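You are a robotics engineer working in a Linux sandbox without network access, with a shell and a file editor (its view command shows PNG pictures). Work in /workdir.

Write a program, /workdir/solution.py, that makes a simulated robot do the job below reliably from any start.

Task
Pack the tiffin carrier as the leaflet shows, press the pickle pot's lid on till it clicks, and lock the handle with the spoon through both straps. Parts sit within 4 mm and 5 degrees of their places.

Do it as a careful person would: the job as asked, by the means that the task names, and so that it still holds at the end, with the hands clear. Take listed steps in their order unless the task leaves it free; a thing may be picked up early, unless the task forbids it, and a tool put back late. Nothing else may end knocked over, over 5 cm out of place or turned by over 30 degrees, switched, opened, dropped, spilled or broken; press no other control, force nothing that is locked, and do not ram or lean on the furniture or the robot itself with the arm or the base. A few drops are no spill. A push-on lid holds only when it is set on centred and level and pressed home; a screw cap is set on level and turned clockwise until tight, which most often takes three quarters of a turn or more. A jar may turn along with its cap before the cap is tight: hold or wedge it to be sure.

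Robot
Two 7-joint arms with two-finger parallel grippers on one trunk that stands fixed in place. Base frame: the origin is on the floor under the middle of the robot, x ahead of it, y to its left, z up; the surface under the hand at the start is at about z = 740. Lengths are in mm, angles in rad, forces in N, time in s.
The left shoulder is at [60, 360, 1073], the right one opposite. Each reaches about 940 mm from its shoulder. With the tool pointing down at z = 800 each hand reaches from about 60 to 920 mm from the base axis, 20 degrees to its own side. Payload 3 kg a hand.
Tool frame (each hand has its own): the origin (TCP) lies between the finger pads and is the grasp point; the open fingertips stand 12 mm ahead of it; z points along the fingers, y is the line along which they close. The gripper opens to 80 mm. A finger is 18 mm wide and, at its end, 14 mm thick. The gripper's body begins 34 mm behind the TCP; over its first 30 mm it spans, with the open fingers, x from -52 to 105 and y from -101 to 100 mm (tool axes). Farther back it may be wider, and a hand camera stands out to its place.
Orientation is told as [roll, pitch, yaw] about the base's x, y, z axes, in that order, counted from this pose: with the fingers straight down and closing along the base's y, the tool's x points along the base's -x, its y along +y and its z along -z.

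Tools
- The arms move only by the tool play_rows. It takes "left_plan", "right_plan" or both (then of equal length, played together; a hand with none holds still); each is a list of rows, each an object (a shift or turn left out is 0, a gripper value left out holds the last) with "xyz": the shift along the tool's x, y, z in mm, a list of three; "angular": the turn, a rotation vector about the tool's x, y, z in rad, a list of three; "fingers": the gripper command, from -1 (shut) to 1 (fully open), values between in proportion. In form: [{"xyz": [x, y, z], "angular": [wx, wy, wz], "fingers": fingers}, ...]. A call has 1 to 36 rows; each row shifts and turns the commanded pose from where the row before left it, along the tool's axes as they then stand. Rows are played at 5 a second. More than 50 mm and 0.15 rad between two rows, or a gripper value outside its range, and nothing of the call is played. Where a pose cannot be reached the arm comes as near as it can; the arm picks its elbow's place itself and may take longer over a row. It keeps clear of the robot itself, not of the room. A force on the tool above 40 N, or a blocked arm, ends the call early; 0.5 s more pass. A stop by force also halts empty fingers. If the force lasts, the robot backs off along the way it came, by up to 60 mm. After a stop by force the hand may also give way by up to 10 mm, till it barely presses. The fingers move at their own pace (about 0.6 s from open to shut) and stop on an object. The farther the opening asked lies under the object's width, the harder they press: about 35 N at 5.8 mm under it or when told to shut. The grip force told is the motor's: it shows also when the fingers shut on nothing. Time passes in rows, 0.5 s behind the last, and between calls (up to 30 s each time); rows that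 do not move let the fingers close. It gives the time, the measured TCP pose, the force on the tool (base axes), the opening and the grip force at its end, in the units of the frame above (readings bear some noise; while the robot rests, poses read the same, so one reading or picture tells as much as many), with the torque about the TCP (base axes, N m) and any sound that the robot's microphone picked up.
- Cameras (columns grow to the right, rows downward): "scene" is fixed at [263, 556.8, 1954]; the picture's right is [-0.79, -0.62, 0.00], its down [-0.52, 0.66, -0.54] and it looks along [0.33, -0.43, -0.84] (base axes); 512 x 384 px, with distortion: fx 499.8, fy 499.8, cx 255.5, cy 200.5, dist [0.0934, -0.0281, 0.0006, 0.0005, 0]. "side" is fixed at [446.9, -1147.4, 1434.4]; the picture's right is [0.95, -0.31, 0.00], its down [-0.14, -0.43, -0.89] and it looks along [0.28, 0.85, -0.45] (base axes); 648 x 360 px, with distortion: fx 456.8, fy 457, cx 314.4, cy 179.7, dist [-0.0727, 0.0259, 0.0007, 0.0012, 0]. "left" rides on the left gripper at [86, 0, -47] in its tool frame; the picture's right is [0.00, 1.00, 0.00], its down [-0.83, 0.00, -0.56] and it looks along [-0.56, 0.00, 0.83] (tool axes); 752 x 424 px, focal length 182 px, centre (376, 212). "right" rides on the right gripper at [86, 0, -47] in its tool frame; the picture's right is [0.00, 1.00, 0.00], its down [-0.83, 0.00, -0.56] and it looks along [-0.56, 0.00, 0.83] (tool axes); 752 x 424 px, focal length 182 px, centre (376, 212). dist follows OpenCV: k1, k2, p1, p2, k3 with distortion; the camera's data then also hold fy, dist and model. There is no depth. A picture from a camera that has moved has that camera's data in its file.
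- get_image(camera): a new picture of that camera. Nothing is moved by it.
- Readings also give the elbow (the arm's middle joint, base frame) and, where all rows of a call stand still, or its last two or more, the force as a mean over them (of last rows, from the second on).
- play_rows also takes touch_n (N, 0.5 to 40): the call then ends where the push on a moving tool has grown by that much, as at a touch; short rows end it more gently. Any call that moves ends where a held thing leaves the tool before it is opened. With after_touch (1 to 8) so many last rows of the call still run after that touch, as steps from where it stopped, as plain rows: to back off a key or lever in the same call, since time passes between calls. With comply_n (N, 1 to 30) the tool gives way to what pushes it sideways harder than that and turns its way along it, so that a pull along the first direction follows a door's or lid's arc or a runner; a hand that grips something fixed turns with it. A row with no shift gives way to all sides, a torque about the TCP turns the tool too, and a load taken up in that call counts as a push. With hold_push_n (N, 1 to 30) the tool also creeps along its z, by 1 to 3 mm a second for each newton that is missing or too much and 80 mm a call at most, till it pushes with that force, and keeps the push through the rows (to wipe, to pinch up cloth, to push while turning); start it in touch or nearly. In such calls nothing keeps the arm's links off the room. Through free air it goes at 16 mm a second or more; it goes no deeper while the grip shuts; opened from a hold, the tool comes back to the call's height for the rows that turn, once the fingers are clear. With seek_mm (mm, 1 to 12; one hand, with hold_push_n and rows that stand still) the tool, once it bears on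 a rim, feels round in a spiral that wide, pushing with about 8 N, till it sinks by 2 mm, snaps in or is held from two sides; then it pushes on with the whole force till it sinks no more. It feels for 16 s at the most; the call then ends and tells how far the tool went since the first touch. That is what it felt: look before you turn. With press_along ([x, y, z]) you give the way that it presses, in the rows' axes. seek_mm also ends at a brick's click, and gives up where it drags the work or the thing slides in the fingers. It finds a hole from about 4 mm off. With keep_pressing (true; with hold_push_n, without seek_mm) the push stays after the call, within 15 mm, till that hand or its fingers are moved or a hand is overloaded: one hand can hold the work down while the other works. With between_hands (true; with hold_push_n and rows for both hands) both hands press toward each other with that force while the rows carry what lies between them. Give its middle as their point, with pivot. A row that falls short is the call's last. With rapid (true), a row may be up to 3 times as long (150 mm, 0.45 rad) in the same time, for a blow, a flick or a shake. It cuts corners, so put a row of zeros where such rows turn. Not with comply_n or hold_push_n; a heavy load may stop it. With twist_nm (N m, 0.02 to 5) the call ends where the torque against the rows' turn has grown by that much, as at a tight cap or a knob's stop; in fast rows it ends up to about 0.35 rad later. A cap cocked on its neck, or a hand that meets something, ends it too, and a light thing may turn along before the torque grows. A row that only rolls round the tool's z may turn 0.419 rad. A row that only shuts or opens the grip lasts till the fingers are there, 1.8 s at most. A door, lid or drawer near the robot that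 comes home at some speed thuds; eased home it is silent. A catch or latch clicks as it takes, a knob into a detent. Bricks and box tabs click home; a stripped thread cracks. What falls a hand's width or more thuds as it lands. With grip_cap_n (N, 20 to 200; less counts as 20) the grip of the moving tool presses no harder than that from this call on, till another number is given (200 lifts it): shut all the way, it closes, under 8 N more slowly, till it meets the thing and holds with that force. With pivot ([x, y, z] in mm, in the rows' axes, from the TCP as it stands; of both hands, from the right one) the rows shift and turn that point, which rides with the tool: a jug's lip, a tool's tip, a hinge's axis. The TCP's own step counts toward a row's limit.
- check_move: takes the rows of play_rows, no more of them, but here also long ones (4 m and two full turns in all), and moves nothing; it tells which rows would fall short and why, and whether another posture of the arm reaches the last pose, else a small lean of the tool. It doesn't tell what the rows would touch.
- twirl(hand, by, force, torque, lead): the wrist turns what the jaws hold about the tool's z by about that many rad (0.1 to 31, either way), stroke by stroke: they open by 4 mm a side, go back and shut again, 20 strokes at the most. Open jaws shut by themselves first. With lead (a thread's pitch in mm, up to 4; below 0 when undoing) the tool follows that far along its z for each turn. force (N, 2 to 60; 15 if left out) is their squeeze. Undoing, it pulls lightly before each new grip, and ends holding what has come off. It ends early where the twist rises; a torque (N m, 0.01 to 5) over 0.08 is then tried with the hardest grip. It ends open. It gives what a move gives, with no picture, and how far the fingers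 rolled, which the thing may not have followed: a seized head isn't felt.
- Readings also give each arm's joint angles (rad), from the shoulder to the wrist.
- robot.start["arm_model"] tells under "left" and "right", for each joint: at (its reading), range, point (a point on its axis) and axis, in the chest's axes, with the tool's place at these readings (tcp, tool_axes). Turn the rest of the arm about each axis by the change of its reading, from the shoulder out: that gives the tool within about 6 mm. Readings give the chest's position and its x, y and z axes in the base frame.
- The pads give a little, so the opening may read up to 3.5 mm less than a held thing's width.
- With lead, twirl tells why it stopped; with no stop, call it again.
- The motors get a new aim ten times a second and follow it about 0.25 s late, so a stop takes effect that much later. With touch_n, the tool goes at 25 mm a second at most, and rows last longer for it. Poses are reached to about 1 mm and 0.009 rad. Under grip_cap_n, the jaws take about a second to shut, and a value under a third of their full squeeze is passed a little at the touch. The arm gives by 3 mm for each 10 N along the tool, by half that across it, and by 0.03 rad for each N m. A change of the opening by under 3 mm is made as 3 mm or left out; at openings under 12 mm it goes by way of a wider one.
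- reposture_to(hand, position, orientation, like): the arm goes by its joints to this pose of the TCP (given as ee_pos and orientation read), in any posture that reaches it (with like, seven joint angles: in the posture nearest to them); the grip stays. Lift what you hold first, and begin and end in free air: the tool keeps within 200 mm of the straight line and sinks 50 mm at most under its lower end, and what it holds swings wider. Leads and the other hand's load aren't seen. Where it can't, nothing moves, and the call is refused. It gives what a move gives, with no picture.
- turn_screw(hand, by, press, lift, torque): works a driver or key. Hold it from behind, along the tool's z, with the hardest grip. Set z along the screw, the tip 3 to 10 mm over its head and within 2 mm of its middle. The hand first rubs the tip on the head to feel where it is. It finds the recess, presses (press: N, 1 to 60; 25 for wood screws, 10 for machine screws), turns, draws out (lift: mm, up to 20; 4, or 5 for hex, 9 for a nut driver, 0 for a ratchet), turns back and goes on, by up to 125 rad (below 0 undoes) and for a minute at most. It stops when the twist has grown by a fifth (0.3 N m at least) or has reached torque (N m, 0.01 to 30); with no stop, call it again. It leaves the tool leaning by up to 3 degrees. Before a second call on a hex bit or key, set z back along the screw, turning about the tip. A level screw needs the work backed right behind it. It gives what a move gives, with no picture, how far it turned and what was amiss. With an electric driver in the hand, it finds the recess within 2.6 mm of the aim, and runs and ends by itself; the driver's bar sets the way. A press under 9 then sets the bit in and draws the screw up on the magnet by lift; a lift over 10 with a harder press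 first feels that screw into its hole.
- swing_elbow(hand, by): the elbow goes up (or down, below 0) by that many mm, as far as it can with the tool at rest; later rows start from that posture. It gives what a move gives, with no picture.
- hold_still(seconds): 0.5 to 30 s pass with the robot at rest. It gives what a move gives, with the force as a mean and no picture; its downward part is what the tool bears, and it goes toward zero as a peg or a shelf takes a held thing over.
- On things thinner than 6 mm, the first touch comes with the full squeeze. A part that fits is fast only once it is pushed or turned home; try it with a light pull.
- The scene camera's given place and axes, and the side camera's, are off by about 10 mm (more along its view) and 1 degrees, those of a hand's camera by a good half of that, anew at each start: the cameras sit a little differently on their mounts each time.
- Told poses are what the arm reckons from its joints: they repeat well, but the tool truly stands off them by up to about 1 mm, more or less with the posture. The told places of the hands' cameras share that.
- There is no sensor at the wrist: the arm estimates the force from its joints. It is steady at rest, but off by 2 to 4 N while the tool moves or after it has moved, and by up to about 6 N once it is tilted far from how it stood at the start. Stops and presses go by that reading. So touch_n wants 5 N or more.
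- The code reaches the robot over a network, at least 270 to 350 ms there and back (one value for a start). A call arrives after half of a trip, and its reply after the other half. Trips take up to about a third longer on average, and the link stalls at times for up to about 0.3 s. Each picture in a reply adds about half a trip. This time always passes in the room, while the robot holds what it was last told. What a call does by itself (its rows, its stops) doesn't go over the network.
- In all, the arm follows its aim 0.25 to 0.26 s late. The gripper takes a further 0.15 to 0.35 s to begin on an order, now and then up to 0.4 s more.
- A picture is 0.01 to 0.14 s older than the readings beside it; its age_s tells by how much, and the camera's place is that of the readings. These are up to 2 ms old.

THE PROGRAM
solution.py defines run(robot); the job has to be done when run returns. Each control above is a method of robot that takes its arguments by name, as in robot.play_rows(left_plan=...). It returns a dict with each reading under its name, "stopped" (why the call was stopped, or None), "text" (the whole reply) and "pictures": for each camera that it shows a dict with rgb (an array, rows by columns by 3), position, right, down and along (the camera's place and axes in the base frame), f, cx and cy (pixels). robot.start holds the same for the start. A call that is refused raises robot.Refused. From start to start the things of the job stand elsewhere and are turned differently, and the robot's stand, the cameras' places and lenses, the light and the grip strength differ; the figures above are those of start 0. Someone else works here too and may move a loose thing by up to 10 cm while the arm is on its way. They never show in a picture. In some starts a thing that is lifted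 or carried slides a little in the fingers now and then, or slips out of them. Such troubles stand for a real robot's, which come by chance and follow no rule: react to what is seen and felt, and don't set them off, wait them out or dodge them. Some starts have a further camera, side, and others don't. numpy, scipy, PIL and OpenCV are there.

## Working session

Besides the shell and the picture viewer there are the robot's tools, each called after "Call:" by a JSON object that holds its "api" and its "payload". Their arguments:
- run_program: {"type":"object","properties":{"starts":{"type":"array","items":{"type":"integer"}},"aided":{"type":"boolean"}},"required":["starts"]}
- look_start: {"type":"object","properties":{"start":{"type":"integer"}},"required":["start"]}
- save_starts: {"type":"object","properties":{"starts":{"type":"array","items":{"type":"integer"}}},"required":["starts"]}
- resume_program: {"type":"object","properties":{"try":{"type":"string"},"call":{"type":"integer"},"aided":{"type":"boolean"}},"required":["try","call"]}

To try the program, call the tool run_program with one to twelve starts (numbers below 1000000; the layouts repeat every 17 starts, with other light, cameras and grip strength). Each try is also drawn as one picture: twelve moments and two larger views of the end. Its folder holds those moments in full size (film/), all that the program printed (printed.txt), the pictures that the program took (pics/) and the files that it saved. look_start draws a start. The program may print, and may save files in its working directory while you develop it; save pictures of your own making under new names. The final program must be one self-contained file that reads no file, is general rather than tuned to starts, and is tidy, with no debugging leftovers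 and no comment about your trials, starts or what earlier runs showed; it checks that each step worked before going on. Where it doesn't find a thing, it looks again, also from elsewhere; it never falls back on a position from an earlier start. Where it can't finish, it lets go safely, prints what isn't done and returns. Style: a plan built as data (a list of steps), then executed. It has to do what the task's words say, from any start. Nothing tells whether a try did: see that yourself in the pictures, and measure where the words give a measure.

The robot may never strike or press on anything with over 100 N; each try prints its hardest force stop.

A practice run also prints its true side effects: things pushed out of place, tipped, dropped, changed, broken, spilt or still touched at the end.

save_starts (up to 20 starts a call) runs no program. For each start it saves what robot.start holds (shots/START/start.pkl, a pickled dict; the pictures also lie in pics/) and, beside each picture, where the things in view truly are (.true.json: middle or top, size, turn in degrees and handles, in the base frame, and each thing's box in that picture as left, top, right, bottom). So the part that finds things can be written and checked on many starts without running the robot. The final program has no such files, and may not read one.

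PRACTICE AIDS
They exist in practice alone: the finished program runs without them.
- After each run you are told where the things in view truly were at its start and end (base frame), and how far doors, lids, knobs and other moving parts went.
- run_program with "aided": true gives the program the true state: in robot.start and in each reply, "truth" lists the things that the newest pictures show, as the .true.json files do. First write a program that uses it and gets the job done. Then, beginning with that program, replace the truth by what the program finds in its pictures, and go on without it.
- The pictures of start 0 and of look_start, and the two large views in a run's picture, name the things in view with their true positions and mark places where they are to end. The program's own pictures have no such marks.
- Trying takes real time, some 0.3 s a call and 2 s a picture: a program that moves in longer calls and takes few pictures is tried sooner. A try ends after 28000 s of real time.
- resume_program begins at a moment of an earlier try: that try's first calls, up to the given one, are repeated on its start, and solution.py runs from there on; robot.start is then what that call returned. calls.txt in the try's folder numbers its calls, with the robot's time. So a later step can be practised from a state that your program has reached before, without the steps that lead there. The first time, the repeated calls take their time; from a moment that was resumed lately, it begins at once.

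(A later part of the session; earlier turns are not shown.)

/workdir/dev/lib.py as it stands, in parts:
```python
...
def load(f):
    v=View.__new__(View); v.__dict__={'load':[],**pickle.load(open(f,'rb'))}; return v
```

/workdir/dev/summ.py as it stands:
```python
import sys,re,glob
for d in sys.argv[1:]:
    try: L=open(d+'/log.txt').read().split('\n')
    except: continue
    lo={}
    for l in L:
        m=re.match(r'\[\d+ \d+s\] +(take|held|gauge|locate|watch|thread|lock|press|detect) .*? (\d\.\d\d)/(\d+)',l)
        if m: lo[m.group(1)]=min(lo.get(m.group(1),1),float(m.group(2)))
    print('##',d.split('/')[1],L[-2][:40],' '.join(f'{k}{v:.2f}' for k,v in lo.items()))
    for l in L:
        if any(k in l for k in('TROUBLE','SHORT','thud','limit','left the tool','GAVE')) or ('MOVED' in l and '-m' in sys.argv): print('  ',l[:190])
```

Call:
{"api": "run_program", "payload": {"starts": [0,1,3,4,5,6,7,8], "aided": true}}

```text
start 0: the program ran to its end; ended at 708 s after 438 calls; force stops 0; side effects: none; picture: runs/018_start0/film.png
truly, at the start (base frame, mm): tiffin frame middle [831.0, -1.0, 837.0], turned -177.0 degrees; chicken rice tin middle [651.0, 153.0, 766.0], turned -88.0 degrees; curry tin middle [831.0, -208.0, 766.0], turned 103.0 degrees; salad tin middle [846.0, 207.0, 766.0], turned 78.0 degrees; pickle pot middle [746.0, 353.0, 754.0], turned 118.0 degrees; tiffin lid middle [661.0, -288.0, 754.0], turned -31.0 degrees; tiffin handle middle [830.0, -376.0, 765.0], turned 74.0 degrees; tiffin spoon middle [653.0, -28.0, 759.0], turned -75.0 degrees; pickle pot lid middle [656.0, 379.0, 746.0], turned -33.0 degrees; spoon rest middle [653.0, -28.0, 749.0], turned -75.0 degrees
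truly, at the end (base frame, mm): tiffin frame middle [735.0, 40.0, 837.0], turned -109.0 degrees; chicken rice tin middle [735.0, 40.0, 770.0], turned -79.0 degrees; curry tin middle [735.0, 41.0, 816.0], turned 124.0 degrees; salad tin middle [735.0, 41.0, 862.0], turned 39.0 degrees; pickle pot middle [736.0, 42.0, 860.0], turned 55.0 degrees; tiffin lid middle [736.0, 40.0, 896.0], turned 170.0 degrees; tiffin handle middle [736.0, 39.0, 935.0], turned 71.0 degrees; tiffin spoon middle [731.0, 29.0, 915.0], turned -108.0 degrees; pickle pot lid middle [736.0, 42.0, 872.0], turned -102.0 degrees
Trying to set the rice tin in the frame: the frame is not where it was.
Trying to set the rice tin in the frame: the frame is not in the fingers.
done

start 1: the program ran to its end; ended at 605 s after 385 calls; force stops 0; side effects: none; picture: runs/018_start1/film.png
truly, at the start (base frame, mm): tiffin frame middle [814.0, 30.0, 837.0], turned 44.0 degrees; chicken rice tin middle [664.0, 269.0, 766.0], turned -92.0 degrees; curry tin middle [808.0, -133.0, 766.0], turned 179.0 degrees; salad tin middle [825.0, 257.0, 766.0], turned -179.0 degrees; pickle pot middle [683.0, 490.0, 754.0], turned -124.0 degrees; tiffin lid middle [612.0, -159.0, 754.0], turned -90.0 degrees; tiffin handle middle [720.0, -372.0, 765.0], turned -80.0 degrees; tiffin spoon middle [605.0, 94.0, 759.0], turned -110.0 degrees; pickle pot lid middle [589.0, 429.0, 746.0], turned -44.0 degrees; spoon rest middle [605.0, 94.0, 749.0], turned -110.0 degrees
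truly, at the end (base frame, mm): tiffin frame middle [734.0, 36.0, 837.0], turned 70.0 degrees; chicken rice tin middle [735.0, 36.0, 770.0], turned 157.0 degrees; curry tin middle [735.0, 36.0, 816.0], turned 178.0 degrees; salad tin middle [734.0, 37.0, 862.0], turned 110.0 degrees; pickle pot middle [734.0, 36.0, 860.0], turned 163.0 degrees; tiffin lid middle [733.0, 36.0, 896.0], turned -121.0 degrees; tiffin handle middle [734.0, 35.0, 935.0], turned 70.0 degrees; tiffin spoon middle [729.0, 24.0, 915.0], turned -110.0 degrees; pickle pot lid middle [734.0, 36.0, 872.0], turned -121.0 degrees
done

start 3: the program ran to its end; ended at 645 s after 406 calls; force stops 0; side effects: none; picture: runs/018_start3/film.png
truly, at the start (base frame, mm): tiffin frame middle [751.0, 225.0, 837.0], turned -89.0 degrees; chicken rice tin middle [653.0, 412.0, 766.0], turned -87.0 degrees; curry tin middle [839.0, 6.0, 766.0], turned -26.0 degrees; salad tin middle [808.0, 396.0, 766.0], turned 25.0 degrees; pickle pot middle [665.0, 519.0, 754.0], turned -1.0 degrees; tiffin lid middle [614.0, -17.0, 754.0], turned -80.0 degrees; tiffin handle middle [760.0, -194.0, 765.0], turned 125.0 degrees; tiffin spoon middle [609.0, 189.0, 759.0], turned -106.0 degrees; pickle pot lid middle [750.0, 573.0, 746.0], turned -47.0 degrees; spoon rest middle [609.0, 189.0, 749.0], turned -106.0 degrees
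truly, at the end (base frame, mm): tiffin frame middle [727.0, 214.0, 837.0], turned -111.0 degrees; chicken rice tin middle [727.0, 214.0, 770.0], turned 163.0 degrees; curry tin middle [727.0, 214.0, 816.0], turned -166.0 degrees; salad tin middle [727.0, 214.0, 862.0], turned 55.0 degrees; pickle pot middle [727.0, 214.0, 860.0], turned 18.0 degrees; tiffin lid middle [727.0, 214.0, 896.0], turned -21.0 degrees; tiffin handle middle [727.0, 214.0, 935.0], turned -111.0 degrees; tiffin spoon middle [722.0, 203.0, 915.0], turned -110.0 degrees; pickle pot lid middle [727.0, 214.0, 872.0], turned -38.0 degrees
Trying to slip the handle over both straps: the handle is not where it was.
done

start 4: the program ran to its end; ended at 576 s after 372 calls; force stops 0; side effects: none; picture: runs/018_start4/film.png
truly, at the start (base frame, mm): tiffin frame middle [772.0, 64.0, 837.0], turned -90.0 degrees; chicken rice tin middle [642.0, 296.0, 766.0], turned 104.0 degrees; curry tin middle [791.0, -137.0, 766.0], turned -91.0 degrees; salad tin middle [848.0, 328.0, 766.0], turned -77.0 degrees; pickle pot middle [846.0, 468.0, 754.0], turned -64.0 degrees; tiffin lid middle [627.0, -119.0, 754.0], turned -166.0 degrees; tiffin handle middle [659.0, -332.0, 765.0], turned -72.0 degrees; tiffin spoon middle [585.0, 98.0, 759.0], turned -76.0 degrees; pickle pot lid middle [743.0, 465.0, 746.0], turned 8.0 degrees; spoon rest middle [585.0, 98.0, 749.0], turned -76.0 degrees
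truly, at the end (base frame, mm): tiffin frame middle [676.0, 154.0, 837.0], turned -91.0 degrees; chicken rice tin middle [677.0, 155.0, 770.0], turned 63.0 degrees; curry tin middle [676.0, 154.0, 816.0], turned -21.0 degrees; salad tin middle [676.0, 154.0, 862.0], turned -169.0 degrees; pickle pot middle [678.0, 154.0, 860.0], turned 28.0 degrees; tiffin lid middle [676.0, 154.0, 896.0], turned -177.0 degrees; tiffin handle middle [676.0, 155.0, 935.0], turned 90.0 degrees; tiffin spoon middle [676.0, 143.0, 915.0], turned -90.0 degrees; pickle pot lid middle [678.0, 154.0, 872.0], turned -53.0 degrees
done

start 5: the program ran to its end; ended at 1061 s after 577 calls; force stops 0; side effects: none; picture: runs/018_start5/film.png
truly, at the start (base frame, mm): tiffin frame middle [775.0, -163.0, 837.0], turned -8.0 degrees; chicken rice tin middle [652.0, 23.0, 766.0], turned -63.0 degrees; curry tin middle [843.0, -380.0, 766.0], turned 13.0 degrees; salad tin middle [825.0, 30.0, 766.0], turned 60.0 degrees; pickle pot middle [604.0, 157.0, 754.0], turned -136.0 degrees; tiffin lid middle [670.0, -385.0, 754.0], turned -12.0 degrees; tiffin handle middle [648.0, -578.0, 765.0], turned 160.0 degrees; tiffin spoon middle [655.0, -192.0, 759.0], turned -87.0 degrees; pickle pot lid middle [685.0, 263.0, 746.0], turned 37.0 degrees; spoon rest middle [655.0, -192.0, 749.0], turned -87.0 degrees
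truly, at the end (base frame, mm): tiffin frame middle [734.0, -92.0, 837.0], turned 69.0 degrees; chicken rice tin middle [735.0, -92.0, 770.0], turned -35.0 degrees; curry tin middle [734.0, -92.0, 816.0], turned 52.0 degrees; salad tin middle [734.0, -92.0, 862.0], turned 73.0 degrees; pickle pot middle [734.0, -92.0, 860.0], turned -147.0 degrees; tiffin lid middle [734.0, -91.0, 896.0], turned 18.0 degrees; tiffin handle middle [810.0, -316.0, 758.0], turned -155.0 degrees; tiffin spoon middle [655.0, -192.0, 759.0], turned -87.0 degrees; pickle pot lid middle [734.0, -92.0, 872.0], turned -36.0 degrees
Trying to slip the handle over both straps: a move ended early (stopped in row 6 (right hand): the held thing left the tool; the commanded pose is now the measured one).
Trying to slip the handle over both straps: a move ended early (stopped in row 14 (right hand): the held thing left the tool; the commanded pose is now the measured one).
Trying to slip the handle over both straps: the handle is not to be seen.
Trying to slip the handle over both straps: the handle is not to be seen.
Trying to slip the handle over both straps: a move ended early (fell short).
Trying to slip the handle over both straps: a move ended early (fell short).
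Trying to slip the handle over both straps: a move ended early (fell short).
Not done: slip the handle over both straps

start 6: the program ran to its end; ended at 779 s after 469 calls; force stops 0; side effects: none; picture: runs/018_start6/film.png
truly, at the start (base frame, mm): tiffin frame middle [813.0, 85.0, 837.0], turned -96.0 degrees; chicken rice tin middle [581.0, 283.0, 766.0], turned -84.0 degrees; curry tin middle [831.0, -162.0, 766.0], turned -132.0 degrees; salad tin middle [840.0, 252.0, 766.0], turned -111.0 degrees; pickle pot middle [691.0, 276.0, 754.0], turned 40.0 degrees; tiffin lid middle [636.0, -197.0, 754.0], turned -78.0 degrees; tiffin handle middle [656.0, -354.0, 765.0], turned -78.0 degrees; tiffin spoon middle [627.0, 18.0, 759.0], turned -116.0 degrees; pickle pot lid middle [734.0, 414.0, 746.0], turned 4.0 degrees; spoon rest middle [627.0, 18.0, 749.0], turned -116.0 degrees
truly, at the end (base frame, mm): tiffin frame middle [734.0, 4.0, 837.0], turned -110.0 degrees; chicken rice tin middle [735.0, 4.0, 770.0], turned 175.0 degrees; curry tin middle [735.0, 5.0, 816.0], turned -133.0 degrees; salad tin middle [734.0, 4.0, 862.0], turned -171.0 degrees; pickle pot middle [733.0, 3.0, 860.0], turned -13.0 degrees; tiffin lid middle [734.0, 4.0, 896.0], turned -78.0 degrees; tiffin handle middle [734.0, 4.0, 935.0], turned 71.0 degrees; tiffin spoon middle [731.0, -7.0, 915.0], turned -109.0 degrees; pickle pot lid middle [733.0, 3.0, 872.0], turned -66.0 degrees
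Trying to set the pickle pot in the salad tin: the pickle pot is not in the fingers.
Trying to press the pot's lid on till it clicks: a move ended early (fell short).
Trying to slip the handle over both straps: a move ended early (stopped in row 14 (right hand): the held thing left the tool; the commanded pose is now the measured one).
done

start 7: the program ran to its end; ended at 622 s after 399 calls; force stops 0; side effects: none; picture: runs/018_start7/film.png
truly, at the start (base frame, mm): tiffin frame middle [730.0, 1.0, 837.0], turned -57.0 degrees; chicken rice tin middle [658.0, 214.0, 766.0], turned -37.0 degrees; curry tin middle [790.0, -207.0, 766.0], turned 178.0 degrees; salad tin middle [919.0, 189.0, 766.0], turned -147.0 degrees; pickle pot middle [846.0, 370.0, 754.0], turned 6.0 degrees; tiffin lid middle [653.0, -184.0, 754.0], turned 3.0 degrees; tiffin handle middle [639.0, -367.0, 765.0], turned 53.0 degrees; tiffin spoon middle [584.0, -2.0, 759.0], turned -79.0 degrees; pickle pot lid middle [709.0, 347.0, 746.0], turned 91.0 degrees; spoon rest middle [584.0, -2.0, 749.0], turned -79.0 degrees; leaflet middle [1010.0, -138.0, 873.0], turned -101.0 degrees
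truly, at the end (base frame, mm): tiffin frame middle [678.0, 35.0, 837.0], turned -110.0 degrees; chicken rice tin middle [678.0, 35.0, 770.0], turned -127.0 degrees; curry tin middle [678.0, 36.0, 816.0], turned -142.0 degrees; salad tin middle [677.0, 35.0, 862.0], turned -106.0 degrees; pickle pot middle [677.0, 36.0, 860.0], turned -58.0 degrees; tiffin lid middle [677.0, 36.0, 896.0], turned 11.0 degrees; tiffin handle middle [678.0, 35.0, 935.0], turned 71.0 degrees; tiffin spoon middle [674.0, 23.0, 915.0], turned -110.0 degrees
Trying to set the curry tin on the rice tin: the curry tin is not where it was.
done

start 8: the program ran to its end; ended at 850 s after 598 calls; force stops 0; side effects: none; picture: runs/018_start8/film.png
truly, at the start (base frame, mm): tiffin frame middle [809.0, 120.0, 837.0], turned -46.0 degrees; chicken rice tin middle [626.0, 280.0, 766.0], turned 94.0 degrees; curry tin middle [907.0, -106.0, 766.0], turned -104.0 degrees; salad tin middle [952.0, 286.0, 766.0], turned -91.0 degrees; pickle pot middle [776.0, 446.0, 754.0], turned 22.0 degrees; tiffin lid middle [670.0, -316.0, 754.0], turned 147.0 degrees; tiffin handle middle [815.0, -334.0, 765.0], turned -65.0 degrees; tiffin spoon middle [669.0, -93.0, 759.0], turned -93.0 degrees; pickle pot lid middle [679.0, 439.0, 746.0], turned -140.0 degrees; spoon rest middle [669.0, -93.0, 749.0], turned -93.0 degrees
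truly, at the end (base frame, mm): tiffin frame middle [652.0, 89.0, 837.0], turned -118.0 degrees; chicken rice tin middle [653.0, 88.0, 770.0], turned -14.0 degrees; curry tin middle [652.0, 88.0, 816.0], turned -116.0 degrees; salad tin middle [957.0, 284.0, 766.0], turned -80.0 degrees; pickle pot middle [776.0, 446.0, 754.0], turned 22.0 degrees; tiffin lid middle [670.0, -316.0, 754.0], turned 147.0 degrees; tiffin handle middle [815.0, -334.0, 765.0], turned -65.0 degrees; tiffin spoon middle [669.0, -93.0, 759.0], turned -93.0 degrees; pickle pot lid middle [679.0, 439.0, 746.0], turned -140.0 degrees
Trying to set the salad tin on the curry tin: the salad tin does not go in.
Trying to set the salad tin on the curry tin: the salad tin does not go in.
Trying to set the salad tin on the curry tin: the salad tin does not go in.
Trying to set the salad tin on the curry tin: the salad tin does not go in.
Trying to set the salad tin on the curry tin: the salad tin does not go in.
Trying to set the salad tin on the curry tin: the salad tin does not go in.
Trying to set the salad tin on the curry tin: the salad tin does not go in.
Not done: set the salad tin on the curry tin
```

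```bash
cd /workdir; python3 dev/summ.py runs/018_start* | cut -c1-330; grep -h "SHORT" runs/018_start[56]/log.txt | cut -c1-900 | head -3; echo; grep -h "held" runs/018_start*/log.txt | awk '{for(i=1;i<=NF;i++) if($i ~ /^disp/){d=substr($i,5)+0; if(d>3) print}}' | cut -c1-170 | head -40
```

```text
## 018_start0 [438 708s] DONE detect0.52 take0.54 held0.43 locate0.63 gauge0.02 press0.91 watch0.86 lock0.86
   [64 142s] TROUBLE the frame is not where it was
   [93 198s] TROUBLE the frame is not in the fingers
## 018_start1 [385 604s] DONE detect0.68 take0.83 held0.53 locate0.76 gauge0.50 press0.86 watch0.64 lock0.48
## 018_start3 [406 645s] DONE detect0.76 take0.48 held0.56 locate0.71 gauge0.70 press0.87 watch0.75 lock0.73
   [303 493s] TROUBLE the handle is not where it was
## 018_start4 [372 576s] DONE detect0.80 take0.80 held0.51 locate0.63 gauge0.78 press0.92 watch0.75 lock0.69
## 018_start5 [577 1061s] GAVE UP detect0.73 take0.78 held0.46 locate0.01 gauge0.51 press0.87
   [288 458s]    STOP stopped in row 6 (right hand): the held thing left the tool; the commanded pose is now the [-0.5, 1.4, -0.1] [-1.4, 0.2, 2.8]
   [288 458s] TROUBLE a move ended early (stopped in row 6 (right hand): the held thing left the tool; the commanded pose is now the measured one)
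   [311 493s]    STOP stopped in row 14 (right hand): the held thing left the tool; the commanded pose is now th [0.4, 1.1, 1.2] [0.6, 0.3, -0.7]
   [311 493s] TROUBLE a move ended early (stopped in row 14 (right hand): the held thing left the tool; the commanded pose is now the measured one)
   [374 619s] TROUBLE the handle is not to be seen
   [434 749s] TROUBLE the handle is not to be seen
   [480 857s]    SHORT left want [776.2  90.7 990. ] y-144.7 t179.2 is [780.8 109.  990.1] y-156.1 t178.9 spare 32.35162961773324 (np.float64(0.9768925805218511), np.float64(1.1001074194781486)
   [480 857s] TROUBLE a move ended early (fell short)
   [527 958s]    SHORT left want [776.2  90.7 990. ] y-144.7 t179.2 is [780.8 109.7 990.5] y-156.5 t178.9 spare 32.352543274102686 (np.float64(0.9768926555935236), np.float64(1.1001073444064762
   [527 958s] TROUBLE a move ended early (fell short)
   [574 1055s]    SHORT left want [776.2  90.7 990. ] y-144.7 t179.2 is [781.1 110.1 989.8] y-156.1 t179.0 spare 32.35162961773324 (np.float64(0.976892580521852), np.float64(1.1001074194781477)
   [574 1055s] TROUBLE a move ended early (fell short)
   [577 1061s] GAVE UP
## 018_start6 [469 779s] DONE detect0.63 take0.86 held0.54 locate0.82 gauge0.68 press0.87 watch0.74 lock0.74
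   [241 450s]    STOP stopped in row 6 (left hand): the held thing left the tool; the commanded pose is now the  [-0.1, 1.9, 1.0] [-0.5, -0.9, 0.3]
   [241 450s] TROUBLE the pickle pot is not in the fingers
   [301 538s]    SHORT left want [735.  -0. 934.] y110.0 t179.4 is [732.7   1.3 922.2] y110.1 t179.9 spare 40.736944240442426 (np.float64(-0.7306892010220276), np.float64(2.8076892010220273)) [
   [301 538s] TROUBLE a move ended early (fell short)
   [348 611s]    STOP stopped in row 14 (right hand): the held thing left the tool; the commanded pose is now th [-0.4, 0.5, -2.3] [0.0, -0.7, 1.1]
   [348 611s] TROUBLE a move ended early (stopped in row 14 (right hand): the held thing left the tool; the commanded pose is now the measured one)
## 018_start7 [399 622s] DONE detect0.81 take0.55 held0.62 locate0.72 gauge0.51 press0.90 watch0.80 lock0.69
   [93 190s] TROUBLE the curry tin is not where it was
## 018_start8 [598 850s] GAVE UP detect0.76 take0.87 held0.59 locate0.79 gauge0.63
   [196 335s] TROUBLE the salad tin does not go in
   [258 413s] TROUBLE the salad tin does not go in
   [324 495s] TROUBLE the salad tin does not go in
   [390 579s] TROUBLE the salad tin does not go in
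   [454 660s] TROUBLE the salad tin does not go in
   [520 743s] TROUBLE the salad tin does not go in
   [584 824s] TROUBLE the salad tin does not go in
   [598 850s] GAVE UP
[480 857s]    SHORT left want [776.2  90.7 990. ] y-144.7 t179.2 is [780.8 109.  990.1] y-156.1 t178.9 spare 32.35162961773324 (np.float64(0.9768925805218511), np.float64(1.1001074194781486)) [2.861, -1.365, -1.56, 1.021, -1.419, 1.682, 1.166] []
[527 958s]    SHORT left want [776.2  90.7 990. ] y-144.7 t179.2 is [780.8 109.7 990.5] y-156.5 t178.9 spare 32.352543274102686 (np.float64(0.9768926555935236), np.float64(1.1001073444064762)) [2.857, -1.351, -1.581, 1.025, -1.396, 1.67, 1.159] []
[574 1055s]    SHORT left want [776.2  90.7 990. ] y-144.7 t179.2 is [781.1 110.1 989.8] y-156.1 t179.0 spare 32.35162961773324 (np.float64(0.976892580521852), np.float64(1.1001074194781477)) [2.859, -1.365, -1.56, 1.021, -1.417, 1.681, 1.164] []

[116 246s]    held [1.  0.2 1.6] [ 0.5 -0.1 -1.1] 0.80/184 disp3.3 o2.9 at [769.6  -0.5 753.9] y-110.7 t0.2 TRUE [770, -2, 851] z752 y-111 t0
[63 140s]    held [ 0.7  0.6 -2.6] [ 0.1 -0.6 -0.1] 0.73/89 disp3.4 o4.1 at [801.   11.4 945.9] y70.3 t0.2 TRUE [799, 11, 969] z942 y158 t1
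[186 326s]    held [ 5.3  0.1 -7.2] [-0.2 -2.9  0. ] 0.86/63 disp9.8 o36.0 at [735.9  36.4 874.7] y-70.3 t0.1 TRUE [734, 37, 885] z871 y166 t0
[302 487s]    held [ 0.3 -1.8 -9.3] [1.  0.2 0.1] 0.95/119 disp10.0 o14.8 at [ 719.7 -373.2  754.3] y-79.9 t0.3 TRUE [717, -373, 770] z744 y-80 t0
[304 496s]    held [-0.1 -3.7 -2.5] [-4.   0.1  0. ] 0.91/116 disp5.4 o15.1 at [794.5  11.  965.8] y68.7 t0.3 TRUE [795, 11, 988] z961 y68 t4
[258 416s]    held [ 0.1  0.  -4.3] [ 0.  -0.1  0. ] 0.79/68 disp4.4 o26.7 at [ 765.9 -153.1  945.4] y28.5 t0.2 TRUE [766, -153, 955] z940 y18 t0
[224 426s]    held [-5.6  0.3 -3.1] [ 0.7  0.8 -0.1] 0.96/69 disp6.6 o36.0 at [692.6 273.4 753.8] y-10.0 t0.3 TRUE [685, 276, 767] z752 y46 t1
[226 432s]    held [ 0.7 -0.2 -5.4] [-0.6 -2.3  0. ] 0.87/71 disp6.4 o35.6 at [775.8  36.6 946.9] y-70.3 t0.1 TRUE [775, 39, 957] z942 y-14 t3
[99 203s]    held [-3.1  0.8  0.4] [ 0.1 -0.1  0. ] 0.91/111 disp3.3 o4.2 at [ 906.1 -106.6  753.5] y160.0 t0.5 TRUE [910, -108, 779] z753 y-107 t1
[282 446s]    held [ 2.6  1.4 -0.3] [ 0.7  0.2 -0. ] 0.94/98 disp3.1 o3.9 at [953.7 283.9 753.4] y29.9 t0.1 TRUE [955, 287, 779] z751 y-84 t1
[327 501s]    held [ 2.  -0.4 -0.4] [-0.6 -2.9  0. ] 0.97/101 disp4.0 o3.6 at [954.4 283.2 754.6] y30.1 t0.2 TRUE [955, 284, 779] z749 y-86 t4
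[348 529s]    held [ 2.8  1.3 -0.8] [ 0.6  0.4 -0. ] 0.93/99 disp3.6 o3.9 at [954.5 283.7 754. ] y29.6 t0.1 TRUE [956, 287, 779] z752 y-83 t1
[414 612s]    held [3.  0.7 0.7] [-0.  0. -0.] 0.93/97 disp3.2 o4.2 at [953.9 283.9 753.3] y30.0 t0.4 TRUE [956, 287, 780] z753 y-81 t0
[457 666s]    held [ 1.5  0.7 -2. ] [ 0.7 -2.2 -0. ] 0.94/100 disp4.6 o3.9 at [954.2 282.2 754.1] y30.0 t0.1 TRUE [954, 284, 777] z748 y-84 t3
[478 692s]    held [2.7 0.8 0.4] [ 0.   0.7 -0. ] 0.93/99 disp3.6 o3.9 at [956.5 283.  753.5] y30.1 t0.3 TRUE [958, 286, 779] z753 y-82 t0
```

```bash
cd /workdir && awk '/===== 9/,/GAVE/' runs/018_start5/log.txt | cut -c1-200 | head -24; echo; awk '/===== 5/,/===== 6/' runs/018_start6/log.txt | cut -c1-200 | grep -v gauge | head -30; echo;  awk '/===== 9/,/===== 10/' runs/018_start6/log.txt | cut -c1-200 | grep -v gauge | head -14; sed -n '284,290p' runs/018_start5/calls.txt | cut -c1-300
```

```text
[276 440s] ===== 9 slip the handle over both straps
[276 440s] TAKE handle right lean -12.0 cost 0.3 to [733.  -91.5 910. ] y68.8 t0.0
[279 445s]    take handle d [-1.6  1.9  0.4] [0.  0.  0.1] 0.92/206 [ 647.8 -578.   740.4] y-19.4 t0.0 TRUE [648, -578, 765] z740 y160 t0
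[281 447s]    take handle d [-0.3 -0.2  0.7] [ 0.   0.  -0.1] 0.83/375 [ 647.4 -578.1  740.7] y-19.5 t0.0 TRUE [648, -578, 765] z740 y160 t0
[283 450s]    take handle d [-0.1 -0.2  0.4] [ 0.  0. -0.] 0.82/513 [ 647.3 -578.2  740.4] y-19.5 t0.0 TRUE [648, -578, 765] z740 y160 t0
[287 455s]    held [-0.8 -0.1  0.5] [-0.   0.5 -0. ] 0.92/122 disp1.4 o15.2 at [ 648.  -578.   753.8] y-19.6 t0.2 TRUE [648, -578, 779] z754 y160 t0
[288 458s]    STOP stopped in row 6 (right hand): the held thing left the tool; the commanded pose is now the [-0.5, 1.4, -0.1] [-1.4, 0.2, 2.8]
[288 458s] TROUBLE a move ended early (stopped in row 6 (right hand): the held thing left the tool; the commanded pose is now the measured one)
[299 473s]  detect handle [ 707.4 -523.9  740.9] y-1.0 t0.0 0.92/594 TRUE [708, -524, 765] z740 y179 t0
[299 473s] TAKE handle right lean -12.0 cost 0.3 to [733.  -91.5 910. ] y68.8 t0.0
[302 479s]    take handle d [-0.6 -0.3  0.3] [0.  0.  0.1] 0.92/205 [ 706.8 -524.2  740.3] y-0.9 t0.0 TRUE [708, -524, 765] z740 y179 t0
[304 481s]    take handle d [ 0.4 -0.   0.3] [ 0.   0.  -0.1] 0.90/401 [ 707.1 -524.2  740.3] y-1.0 t0.0 TRUE [708, -524, 765] z740 y179 t0
[306 484s]    take handle d [-0.   0.   0.4] [ 0.   0.  -0.1] 0.87/545 [ 707.1 -524.2  740.4] y-1.0 t0.0 TRUE [708, -524, 765] z740 y179 t0
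[310 489s]    held [ 0.2 -0.  -0.1] [-0.   0.2 -0. ] 0.91/121 disp0.5 o15.2 at [ 707.1 -524.7  754.5] y-0.9 t0.0 TRUE [708, -524, 779] z754 y179 t0
[311 493s]    STOP stopped in row 14 (right hand): the held thing left the tool; the commanded pose is now th [0.4, 1.1, 1.2] [0.6, 0.3, -0.7]
[311 493s] TROUBLE a move ended early (stopped in row 14 (right hand): the held thing left the tool; the commanded pose is now the measured one)
[322 509s]  detect handle None TRUE [810, -316, 758] z738 y-155 t93
[322 509s]    locate handle d [ 0.6 -0.2 -0.4] [0.3 0.7 0.2] 0.01/2 [732.6 -92.  909.6] y-110.9 t0.8 TRUE [810, -316, 758] z738 y-155 t93
[348 559s]  detect handle None TRUE [810, -316, 758] z738 y-155 t93
[374 619s]  detect handle None TRUE [810, -316, 758] z738 y-155 t93
[374 619s] TROUBLE the handle is not to be seen
[382 640s]  detect handle None TRUE [810, -316, 758] z738 y-155 t93
[382 640s]    locate handle d [ 0.8 -0.4 -0.1] [ 0.4  0.5 -0.5] 0.01/2 [732.3 -92.1 909.9] y-111.6 t0.6 TRUE [810, -316, 758] z738 y-155 t93
[408 692s]  detect handle None TRUE [810, -316, 758] z738 y-155 t93

[213 410s] ===== 5 set the pickle pot in the salad tin
[213 410s] TAKE pickle pot left lean -0.0 cost 3.2 to [734.6   2.5 846. ] y-70.1 t0.0
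[216 416s]    take pot d [ 0.2 -0.2 -1.5] [0. 0. 0.] 1.00/108 [692.3 274.  738.5] y-10.0 t0.0 TRUE [691, 276, 754] z740 y40 t0
[218 418s]    take pot d [-0.1 -0.  -1.6] [0. 0. 0.] 1.00/216 [692.2 274.  738.4] y-10.0 t0.0 TRUE [691, 276, 754] z740 y40 t0
[220 421s]    take pot d [-0.5 -0.  -0.7] [0. 0. 0.] 1.00/324 [691.7 274.1 739.3] y-10.0 t0.0 TRUE [691, 276, 754] z740 y40 t0
[221 424s]    MOVED pickle pot [691.0, 276.0, 754.0] [685.0, 277.0, 754.0] yaw 40.0 46.0 tilt 1
[224 426s]    held [-5.6  0.3 -3.1] [ 0.7  0.8 -0.1] 0.96/69 disp6.6 o36.0 at [692.6 273.4 753.8] y-10.0 t0.3 TRUE [685, 276, 767] z752 y46 t1
[226 432s]    held [ 0.7 -0.2 -5.4] [-0.6 -2.3  0. ] 0.87/71 disp6.4 o35.6 at [775.8  36.6 946.9] y-70.3 t0.1 TRUE [775, 39, 957] z942 y-14 t3
[228 434s]    held [ 0.4 -0.  -0.2] [-0.2 -0.4 -0. ] 0.87/69 disp0.6 o35.6 at [735.5   3.  945.8] y-69.7 t0.1 TRUE [734, 6, 962] z948 y-13 t0
[230 436s]    held [ 0.6 -0.1 -0.3] [-0.2 -0.5  0. ] 0.88/71 disp0.8 o35.6 at [734.3   2.4 940.7] y-70.2 t0.3 TRUE [733, 5, 957] z943 y-14 t0
[232 438s]    held [ 0.5 -0.  -0.3] [-0.1 -0.5 -0. ] 0.90/73 disp0.7 o35.6 at [734.4   2.  928.9] y-70.2 t0.1 TRUE [733, 5, 945] z931 y-14 t0
[234 440s]    held [ 0.5 -0.  -0.3] [-0.1 -0.5 -0. ] 0.90/73 disp0.7 o35.6 at [734.3   1.8 912.8] y-70.2 t0.1 TRUE [733, 5, 928] z914 y-14 t0
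[236 443s]    held [ 0.6 -0.  -0.3] [-0.1 -0.5 -0. ] 0.87/69 disp0.8 o35.6 at [734.5   2.1 894.1] y-69.7 t0.2 TRUE [733, 5, 910] z896 y-13 t0
[238 445s]    held [ 0.8 -0.  -0.4] [-0.1 -0.6 -0. ] 0.87/68 disp1.0 o35.6 at [734.6   2.3 875.4] y-70.2 t0.4 TRUE [734, 5, 891] z877 y-14 t0
[240 448s]    held [ 0.4 -0.  -0.2] [-0.1 -0.4 -0. ] 0.90/73 disp0.5 o35.6 at [734.7   2.3 855.2] y-70.2 t0.2 TRUE [734, 5, 871] z857 y-14 t0
[241 450s]    STOP stopped in row 6 (left hand): the held thing left the tool; the commanded pose is now the  [-0.1, 1.9, 1.0] [-0.5, -0.9, 0.3]
[241 450s] TROUBLE the pickle pot is not in the fingers
[252 466s]  detect pickle pot None TRUE [733, 3, 860] z846 y-12 t0
[252 466s]    locate pot d [-1.1  1.9 -0.5] [ 1.7 -0.5  0. ] 0.92/260 [732.4   2.  845.5] y69.9 t1.8 TRUE [733, 3, 860] z846 y-12 t0
[253 468s] ===== 6 lay the pot's lid on the pot

[336 591s] ===== 9 slip the handle over both straps
[336 591s] TAKE handle right lean -0.0 cost 2.0 to [733.4   3.7 910. ] y70.1 t0.0
[339 596s]    take handle d [ 0.2 -0.1 -0.3] [ 0.   0.  -0.1] 0.98/216 [ 655.6 -354.7  739.7] y-78.3 t0.0 TRUE [656, -354, 765] z740 y-78 t0
[341 598s]    take handle d [-0.  -0.2  0.3] [ 0.  0. -0.] 0.94/414 [ 655.3 -354.7  740.3] y-78.4 t0.0 TRUE [656, -354, 765] z740 y-78 t0
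[343 602s]    take handle d [0.3 0.  0.2] [ 0.  0. -0.] 0.94/606 [ 655.4 -355.   740.2] y-78.4 t0.0 TRUE [656, -354, 765] z740 y-78 t0
[347 606s]    held [ 0.7 -0.1  0.6] [-0.1 -0.1  0.3] 0.95/138 disp1.1 o15.1 at [ 655.4 -354.3  753.5] y-78.7 t0.1 TRUE [656, -354, 779] z754 y-78 t0
[348 611s]    STOP stopped in row 14 (right hand): the held thing left the tool; the commanded pose is now th [-0.4, 0.5, -2.3] [0.0, -0.7, 1.1]
[348 611s] TROUBLE a move ended early (stopped in row 14 (right hand): the held thing left the tool; the commanded pose is now the measured one)
[359 627s]  detect handle [ 803.5 -251.6  740.9] y-15.9 t0.0 0.99/624 TRUE [804, -252, 765] z740 y-16 t0
[359 627s] TAKE handle right lean -0.0 cost 1.8 to [733.4   3.7 910. ] y70.1 t0.0
[362 634s]    take handle d [ 0.3 -0.3  0. ] [ 0.   0.  -0.1] 0.98/215 [ 803.7 -251.9  740. ] y-16.0 t0.0 TRUE [804, -252, 765] z740 y-16 t0
[364 636s]    take handle d [0.1 0.  0.1] [0. 0. 0.] 0.97/422 [ 803.8 -251.9  740.1] y-16.0 t0.0 TRUE [804, -252, 765] z740 y-16 t0
[366 639s]    take handle d [ 0.1 -0.   0.1] [0. 0. 0.] 0.95/616 [ 803.8 -251.9  740.1] y-16.0 t0.0 TRUE [804, -252, 765] z740 y-16 t0
[370 644s]    held [ 0.3 -0.1  0.5] [-0.1 -0.  -0.1] 0.95/138 disp0.6 o15.1 at [ 803.7 -251.5  753.6] y-15.7 t0.2 TRUE [804, -251, 779] z754 y-16 t0
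284 452.6 s play_rows
285 453.6 s play_rows
286 455.2 s play_rows
287 455.6 s get_image
288 457.9 s play_rows
289 458.9 s play_rows
290 460.3 s play_rows
```

```bash
cd /workdir && awk '/===== 4/,/GAVE/' runs/018_start8/log.txt | cut -c1-200 | head -44; echo; awk '/===== 2/,/===== 3/' runs/018_start0/log.txt | cut -c1-200 | head -34
```

```text
[146 269s] ===== 4 set the salad tin on the curry tin
[146 269s] TAKE salad tin left lean -36.0 cost 17.6 to [648.6  83.2 836. ] y-11.1 t0.0
[150 279s]    take tin d [0.4 0.  1. ] [0. 0. 0.] 1.00/142 [952.7 284.6 741. ] y30.0 t0.0 TRUE [952, 286, 766] z740 y-91 t0
[152 281s]    take tin d [ 0.1 -0.1  0.6] [0. 0. 0.] 0.96/280 [952.9 284.6 740.6] y30.0 t0.0 TRUE [952, 286, 766] z740 y-91 t0
[154 284s]    take tin d [0.  0.  0.8] [0. 0. 0.] 0.94/382 [952.9 284.7 740.8] y30.0 t0.0 TRUE [952, 286, 766] z740 y-91 t0
[155 286s]    MOVED salad tin [952.0, 286.0, 766.0] [955.0, 288.0, 766.0] yaw -91.0 -88.0 tilt 0
[158 289s]    held [1.8 1.3 0. ] [ 0.4  0.5 -0. ] 0.94/97 disp2.5 o3.9 at [953.1 284.9 753.8] y29.6 t0.3 TRUE [954, 288, 779] z752 y-89 t1
[160 294s]    held [-0.   0.4  0.2] [ 0.5 -0.  -0. ] 0.91/94 disp0.7 o3.9 at [636.3  13.6 947.1] y-10.9 t0.1 TRUE [636, 15, 973] z946 y-129 t0
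[160 294s]    gauge outline d [-0.3 -1.3  0.5] [ 0.  0. -0.] 0.99/165 [649.7  82.4 740.5] y68.8 t0.0 TRUE [649, 84, 837] z740 y-111 t0
[162 297s]    held [-0.   0.1  0.1] [ 0.1  0.  -0. ] 0.93/96 disp0.2 o3.9 at [650.1  82.8 947.1] y-11.1 t0.2 TRUE [650, 84, 972] z946 y-130 t0
[162 297s]    gauge outline d [ 0.3 -0.  -0.3] [0.  0.  0.3] 0.91/255 [649.9  82.7 739.7] y69.1 t0.0 TRUE [649, 84, 837] z740 y-111 t0
[164 298s]    held [-0.   0.1  0.1] [ 0.1  0.  -0. ] 0.93/96 disp0.3 o3.9 at [649.5  82.3 940.5] y-11.1 t0.3 TRUE [649, 83, 966] z939 y-130 t1
[164 298s]    gauge outline d [ 0.1  0.  -0.6] [0.  0.  0.1] 0.82/322 [649.9  82.8 739.4] y69.2 t0.0 TRUE [649, 84, 837] z740 y-111 t0
[166 300s]    held [-0.1  0.1  0.1] [ 0.2  0.  -0. ] 0.94/97 disp0.3 o3.9 at [650.   83.4 928.6] y-10.6 t0.4 TRUE [650, 84, 954] z928 y-129 t0
[168 302s]    held [-0.1  0.2  0.1] [ 0.2  0.  -0. ] 0.92/95 disp0.3 o3.9 at [649.9  82.7 912.7] y-11.0 t0.2 TRUE [649, 84, 938] z912 y-129 t0
[170 304s]    held [-0.1  0.1  0.1] [ 0.2  0.  -0. ] 0.93/96 disp0.3 o3.9 at [650.1  83.3 896.2] y-10.5 t0.2 TRUE [649, 84, 922] z895 y-129 t0
[171 306s]    STOP stopped in row 3 (left hand): the force on the tool changed by as much as was asked; the c [-0.8, -1.8, 1.4] [-1.0, 0.7, 1.5]
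[174 310s]    held [-0.1  0.1  0.1] [ 0.1  0.1 -0. ] 0.90/93 disp0.3 o3.9 at [637.2  12.4 947.9] y-11.0 t0.4 TRUE [637, 14, 973] z947 y-129 t0
[174 310s]    gauge outline d [-0.2 -0.1  0.5] [ 0.   0.  -0.7] 0.98/161 [649.9  82.6 740.5] y68.5 t0.0 TRUE [649, 84, 837] z740 y-111 t0
[176 312s]    held [-0.   0.1  0. ] [ 0.1  0.  -0. ] 0.94/97 disp0.1 o3.9 at [649.9  82.8 947.6] y-11.1 t0.2 TRUE [650, 84, 973] z946 y-130 t0
[176 312s]    gauge outline d [ 0.4  0.  -0.6] [0.  0.  0.3] 0.93/259 [650.   83.  739.4] y68.8 t0.0 TRUE [649, 84, 837] z740 y-111 t0
[178 313s]    held [-0.  0. -0.] [0. 0. 0.] 0.90/93 disp0.1 o3.9 at [650.1  82.8 940.4] y-11.5 t0.3 TRUE [649, 84, 966] z939 y-130 t1
[178 313s]    gauge outline d [ 0.  -0.  -0.6] [0.  0.  0.1] 0.91/332 [650.1  83.  739.4] y69.0 t0.0 TRUE [649, 84, 837] z740 y-111 t0
[180 315s]    held [-0.1  0.1  0. ] [ 0.1  0.1 -0. ] 0.94/97 disp0.2 o3.9 at [650.2  83.5 928.3] y-11.0 t0.1 TRUE [650, 84, 954] z927 y-129 t0
[182 317s]    held [-0.   0.1  0. ] [ 0.1  0.  -0. ] 0.93/96 disp0.1 o3.9 at [649.7  82.3 912.9] y-11.0 t0.1 TRUE [649, 83, 938] z912 y-129 t0
[183 320s]    STOP stopped in row 5 (left hand): the force on the tool changed by as much as was asked; the c [-2.1, -2.1, -0.1] [-1.2, -2.4, 1.5]
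[186 323s]    held [-0.1  0.1  0.1] [ 0.1  0.1 -0. ] 0.91/94 disp0.2 o3.9 at [636.9  13.9 948.1] y-11.4 t0.2 TRUE [636, 15, 974] z947 y-130 t1
[186 323s]    gauge outline d [-0.  -0.2  0.7] [ 0.   0.  -0.8] 0.98/162 [650.3  82.9 740.7] y68.1 t0.0 TRUE [649, 84, 837] z740 y-112 t0
[188 325s]    held [0. 0. 0.] [ 0. -0. -0.] 0.94/97 disp0.1 o3.9 at [649.3  82.6 946.7] y-11.5 t0.1 TRUE [649, 84, 972] z946 y-130 t0
[188 325s]    gauge outline d [ 0.4  0.1 -0.2] [0.  0.  0.1] 0.90/259 [650.3  83.3 739.8] y68.3 t0.0 TRUE [649, 84, 837] z740 y-112 t0
[190 327s]    held [-0. -0. -0.] [0. 0. 0.] 0.92/95 disp0.1 o3.9 at [650.8  83.3 940.9] y-12.1 t0.2 TRUE [650, 84, 966] z939 y-131 t1
[190 327s]    gauge outline d [ 0.  -0.  -0.3] [0.  0.  0.1] 0.88/332 [650.4  83.3 739.7] y68.4 t0.0 TRUE [649, 84, 837] z740 y-112 t0
[192 329s]    held [-0.  -0.  -0.1] [-0.  0. -0.] 0.91/94 disp0.1 o3.9 at [649.6  83.9 928.5] y-11.5 t0.1 TRUE [649, 84, 954] z927 y-130 t0
[194 331s]    held [-0.  0. -0.] [ 0. -0. -0.] 0.93/96 disp0.0 o3.9 at [650.6  83.1 912.6] y-11.5 t0.1 TRUE [650, 84, 938] z911 y-130 t0
[195 333s]    STOP stopped in row 4 (left hand): the force on the tool changed by as much as was asked; the c [-0.5, -0.8, 1.2] [-0.2, 0.2, 1.1]
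[196 335s] TROUBLE the salad tin does not go in
[199 341s]    held [-0.1 -0.2 -0.2] [-0.2  0.1 -0. ] 0.95/98 disp0.5 o3.9 at [953.4 283.7 753.9] y30.0 t0.3 TRUE [953, 285, 779] z752 y-89 t1
[201 345s]    STOP stopped in row 10 (left hand): the force on the tool changed by as much as was asked; the  [0.2, -1.8, 1.7] [0.4, -0.7, 1.8]
[207 351s]    locate tin d [ 0.3 -0.8  0.5] [ 0.1  0.6 -0. ] 0.96/276 [953.5 284.1 740.5] y30.0 t0.6 TRUE [953, 285, 766] z740 y-89 t0
[209 355s] TAKE salad tin left lean -36.0 cost 18.0 to [650.4  83.3 836. ] y-11.6 t0.0
[212 358s]    take tin d [0.4 0.3 1. ] [0. 0. 0.] 0.99/142 [953.7 284.5 741. ] y30.0 t0.0 TRUE [953, 285, 766] z740 y-89 t0
[214 360s]    take tin d [-0.1 -0.   0.8] [0. 0. 0.] 0.99/290 [953.6 284.4 740.8] y30.0 t0.0 TRUE [953, 285, 766] z740 y-89 t0
[216 363s]    take tin d [-0.   0.1  0.7] [0. 0. 0.] 0.96/392 [953.6 284.5 740.7] y30.0 t0.0 TRUE [953, 285, 766] z740 y-89 t0
[217 365s]    MOVED salad tin [953.0, 285.0, 766.0] [955.0, 287.0, 766.0] yaw -89.0 -86.0 tilt 0

[50 118s] ===== 2 set the rice tin in the frame
[50 118s] TAKE rice tin right lean -0.0 cost 0.1 to [734.6  39.7 744. ] y69.9 t0.0
[51 122s]    MOVED tiffin frame [735.0, 39.0, 837.0] [769.0, -1.0, 837.0] yaw -110.0 -110.0 tilt 0
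[54 128s]    take tin d [-1.2 -1.6  2.8] [0. 0. 0.] 0.93/167 [652.2 152.7 742.8] y70.0 t0.0 TRUE [651, 153, 766] z740 y-88 t0
[56 130s]    take tin d [ 0.2 -0.3  2.4] [0. 0. 0.] 0.87/300 [652.5 152.8 742.4] y70.0 t0.0 TRUE [651, 153, 766] z740 y-88 t0
[58 133s]    take tin d [0.1 0.1 2.3] [0. 0. 0.] 0.80/397 [652.5 152.9 742.3] y70.0 t0.0 TRUE [651, 153, 766] z740 y-88 t0
[62 137s]    held [0.2 0.4 1.6] [ 0.  -0.6 -0. ] 0.89/111 disp2.3 o3.9 at [652.2 152.5 753.8] y70.0 t0.6 TRUE [651, 153, 779] z753 y-89 t1
[64 142s]    held [-0.4  0.5 -0. ] [0.1 0.2 0. ] 0.58/73 disp0.7 o3.9 at [792.6  13.  947.4] y70.2 t0.2 TRUE [791, 13, 971] z945 y-88 t0
[64 142s]    gauge outline d [-1.4  0.3  0.1] [0.  0.  0.8] 0.02/5 [735.3  41.  740.1] y-109.2 t0.0 TRUE [769, -1, 837] z740 y-110 t0
[64 142s] TROUBLE the frame is not where it was
[67 149s]    held [ 0.3 -0.2 -0.1] [-0.  -0.2 -0. ] 0.86/108 disp0.4 o3.9 at [652.9 151.9 752.6] y79.8 t0.2 TRUE [652, 152, 777] z750 y-79 t0
[69 153s]    STOP stopped in row 9 (right hand): the force on the tool changed by as much as was asked; the  [-1.5, -0.9, 1.7] [0.9, -0.7, -0.4]
[75 158s]    locate tin d [ 0.9 -0.2  2.1] [-0.1 -0.2 -0. ] 0.88/299 [652.8 153.7 742.1] y80.0 t0.2 TRUE [652, 154, 766] z740 y-78 t0
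[84 177s]  detect frame [768.8  -0.2 739.4] y-85.9 t0.0 0.64/468 TRUE [769, -1, 837] z740 y-110 t0
[84 177s] TAKE frame left lean -0.0 cost 3.3 to [734.2  40.9 740. ] y70.0 t0.0
[87 190s]    take frame d [-0.5 -0.4 -1.6] [0. 0. 1.] 0.58/176 [769.2  -0.7 738.4] y95.1 t0.0 TRUE [769, -1, 837] z740 y-110 t0
[87 190s]      confirms 0.58/176
[89 192s]    take frame d [-0.4  0.1 -2. ] [0.  0.  0.2] 0.54/344 [769.2  -1.1 738. ] y95.4 t0.0 TRUE [769, -1, 837] z740 y-110 t0
[89 192s]      confirms 0.54/170
[91 195s]    take frame d [-0.   0.2 -1.6] [ 0.  0. -0.] 0.54/520 [769.   -1.2 738.4] y95.3 t0.0 TRUE [769, -1, 837] z740 y-110 t0
[91 195s]      confirms 0.54/168
[93 198s] TROUBLE the frame is not in the fingers
[105 220s]  detect frame [770.1  -1.4 742.1] y70.2 t0.0 0.68/507 TRUE [769, -1, 837] z740 y-110 t0
[105 220s] TAKE frame right lean -0.0 cost 3.1 to [734.2  40.9 740. ] y-110.0 t0.0
[108 236s]    take frame d [-0.5 -1.   1.4] [ 0.   0.  -0.6] 0.79/227 [769.3  -0.6 741.4] y-110.4 t0.0 TRUE [769, -1, 837] z740 y-110 t0
[110 238s]    take frame d [0.2 0.2 1.3] [ 0.   0.  -0.1] 0.82/468 [769.4  -0.9 741.3] y-110.4 t0.0 TRUE [769, -1, 837] z740 y-110 t0
[112 241s]    take frame d [-0.   0.1  1.4] [0.  0.  0.1] 0.77/639 [769.5  -0.9 741.4] y-110.3 t0.0 TRUE [769, -1, 837] z740 y-110 t0
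[116 246s]    held [1.  0.2 1.6] [ 0.5 -0.1 -1.1] 0.80/184 disp3.3 o2.9 at [769.6  -0.5 753.9] y-110.7 t0.2 TRUE [770, -2, 851] z752 y-111 t0
[118 249s]    held [ 0.3 -0.2  0.7] [-0.3 -0.4 -0. ] 0.80/191 disp1.6 o2.9 at [733.7  39.9 753.7] y-110.1 t0.2 TRUE [734, 40, 849] z750 y-109 t1
[120 254s]    STOP stopped in row 8 (right hand): the force on the tool changed by as much as was asked; the  [-0.4, 0.7, 0.8] [1.7, -0.3, -3.5]
[126 260s]    locate frame d [-0.7  1.4  1.8] [0.2 0.2 0.1] 0.81/483 [735.8  41.  741.8] y-109.9 t0.3 TRUE [735, 40, 837] z740 y-109 t0
[126 260s] TAKE rice tin right lean -0.0 cost 0.1 to [735.8  41.  744. ] y70.1 t0.0
[129 266s]    take tin d [-0.5  0.2  2.6] [0. 0. 0.] 0.93/167 [652.4 153.3 742.6] y70.0 t0.0 TRUE [652, 154, 766] z740 y-78 t0
[131 268s]    take tin d [ 0.2 -0.1  2.3] [0. 0. 0.] 0.90/307 [652.5 153.5 742.3] y70.0 t0.0 TRUE [652, 154, 766] z740 y-78 t0
```

```bash
cd /workdir && grep -h "SHORT" runs/018_start6/log.txt | cut -c1-900; awk '/===== 7/,/===== 8/' runs/018_start6/log.txt | cut -c1-200; python3 -c "
import pickle;d=pickle.load(open('shots/0/start.pkl','rb'));m=d['arm_model']
for s in m:
  for k,v in m[s].items(): print(s,k,v)
"; ls runs/018_start6 | head -30; ls runs/018_start6/film | head -20
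```

```text
[301 538s]    SHORT left want [735.  -0. 934.] y110.0 t179.4 is [732.7   1.3 922.2] y110.1 t179.9 spare 40.736944240442426 (np.float64(-0.7306892010220276), np.float64(2.8076892010220273)) [0.744, 0.892, -0.401, 1.155, 0.337, 1.155, -0.878] []
[286 516s] ===== 7 press the pot's lid on till it clicks
[290 520s]    press pot_lid d [ 1.7 -1.7 -2. ] [0. 0. 0.] 0.87/60 [733.6   0.3 865.5] y-70.1 t0.0 TRUE [733, 2, 873] z867 y-66 t0
[294 524s]    press pot_lid d [ 1.9 -1.8 -2. ] [0. 0. 0.] 0.91/118 [733.5   0.1 865.5] y-70.1 t0.0 TRUE [733, 2, 873] z867 y-66 t0
[296 530s]    STOP stopped in row 11 (left hand): the force on the tool changed by as much as was asked; the  [-1.5, 0.1, 0.6] [-2.3, 1.2, 0.4]
[299 536s]    HEARD snap
[301 538s]    SHORT left want [735.  -0. 934.] y110.0 t179.4 is [732.7   1.3 922.2] y110.1 t179.9 spare 40.736944240442426 (np.float64(-0.7306892010220276), np.float64(2.8076892010220273)) [0.744, 0.8
[301 538s] TROUBLE a move ended early (fell short)
[304 542s] ===== 8 lay the tiffin lid on the salad tin
left at [0.10193, -0.24347, 0.10123, 2.48989, 0.03159, 0.89466, 0.18082]
left range [[-2.86234, 2.86234], [-1.72788, 1.72788], [-2.86234, 2.86234], [0.10472, 3.03687], [-2.86234, 2.86234], [-0.57596, 3.12414], [-3.64774, 2.07694]]
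left point [[60.0, 360.0, 0.0], [60.0, 360.0, 0.0], [-15.8, 367.8, 306.7], [62.6, 351.4, 326.5], [407.5, 285.8, 150.3], [407.5, 285.8, 150.3], [494.0, 269.9, 43.3]]
left axis [[0.0, 0.0, -1.0], [0.1018, 0.9948, 0.0], [0.2397, -0.0245, -0.9705], [0.1988, 0.9797, 0.0243], [-0.767, 0.1401, 0.6262], [0.1794, 0.9838, -0.0003], [0.0005, 0.0003, 1.0]]
left slides [False, False, False, False, False, False, False]
left tcp [494.0, 269.9, -56.7]
left tool_axes [[-1.0, -0.0005, 0.0005], [-0.0005, 1.0, -0.0003], [-0.0005, -0.0003, -1.0]]
right at [0.15551, 0.20822, 0.08273, 1.7359, -0.01815, 1.19695, 0.24312]
right range [[-2.86234, 2.86234], [-1.72788, 1.72788], [-2.86234, 2.86234], [0.10472, 3.03687], [-2.86234, 2.86234], [-0.57596, 3.12414], [-3.64774, 2.07694]]
right point [[60.0, -360.0, 0.0], [60.0, -360.0, 0.0], [124.5, -349.9, 309.2], [203.0, -330.7, 292.2], [579.6, -238.8, 229.2], [579.6, -238.8, 229.2], [665.1, -217.6, 122.3]]
right axis [[0.0, 0.0, 1.0], [-0.1549, 0.9879, 0.0], [0.2042, 0.032, 0.9784], [-0.2343, 0.972, 0.0171], [0.904, 0.2243, -0.364], [-0.2407, 0.9706, 0.0002], [0.0012, 0.0005, -1.0]]
right slides [False, False, False, False, False, False, False]
right tcp [665.3, -217.5, 22.3]
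right tool_axes [[-1.0, 0.0001, -0.0012], [0.0001, 1.0, 0.0005], [0.0012, 0.0005, -1.0]]
calls.txt
film
film.png
log.txt
meta.pk
pics
printed.txt
solution.py
state_1.st
state_10.st
state_11.st
state_12.st
state_2.st
state_3.st
state_4.st
state_5.st
state_6.st
state_7.st
state_8.st
state_9.st
00_0s.png
01_30s.png
02_74s.png
03_104s.png
04_140s.png
05_193s.png
06_263s.png
07_326s.png
08_407s.png
09_508s.png
10_663s.png
11_779s.png
```

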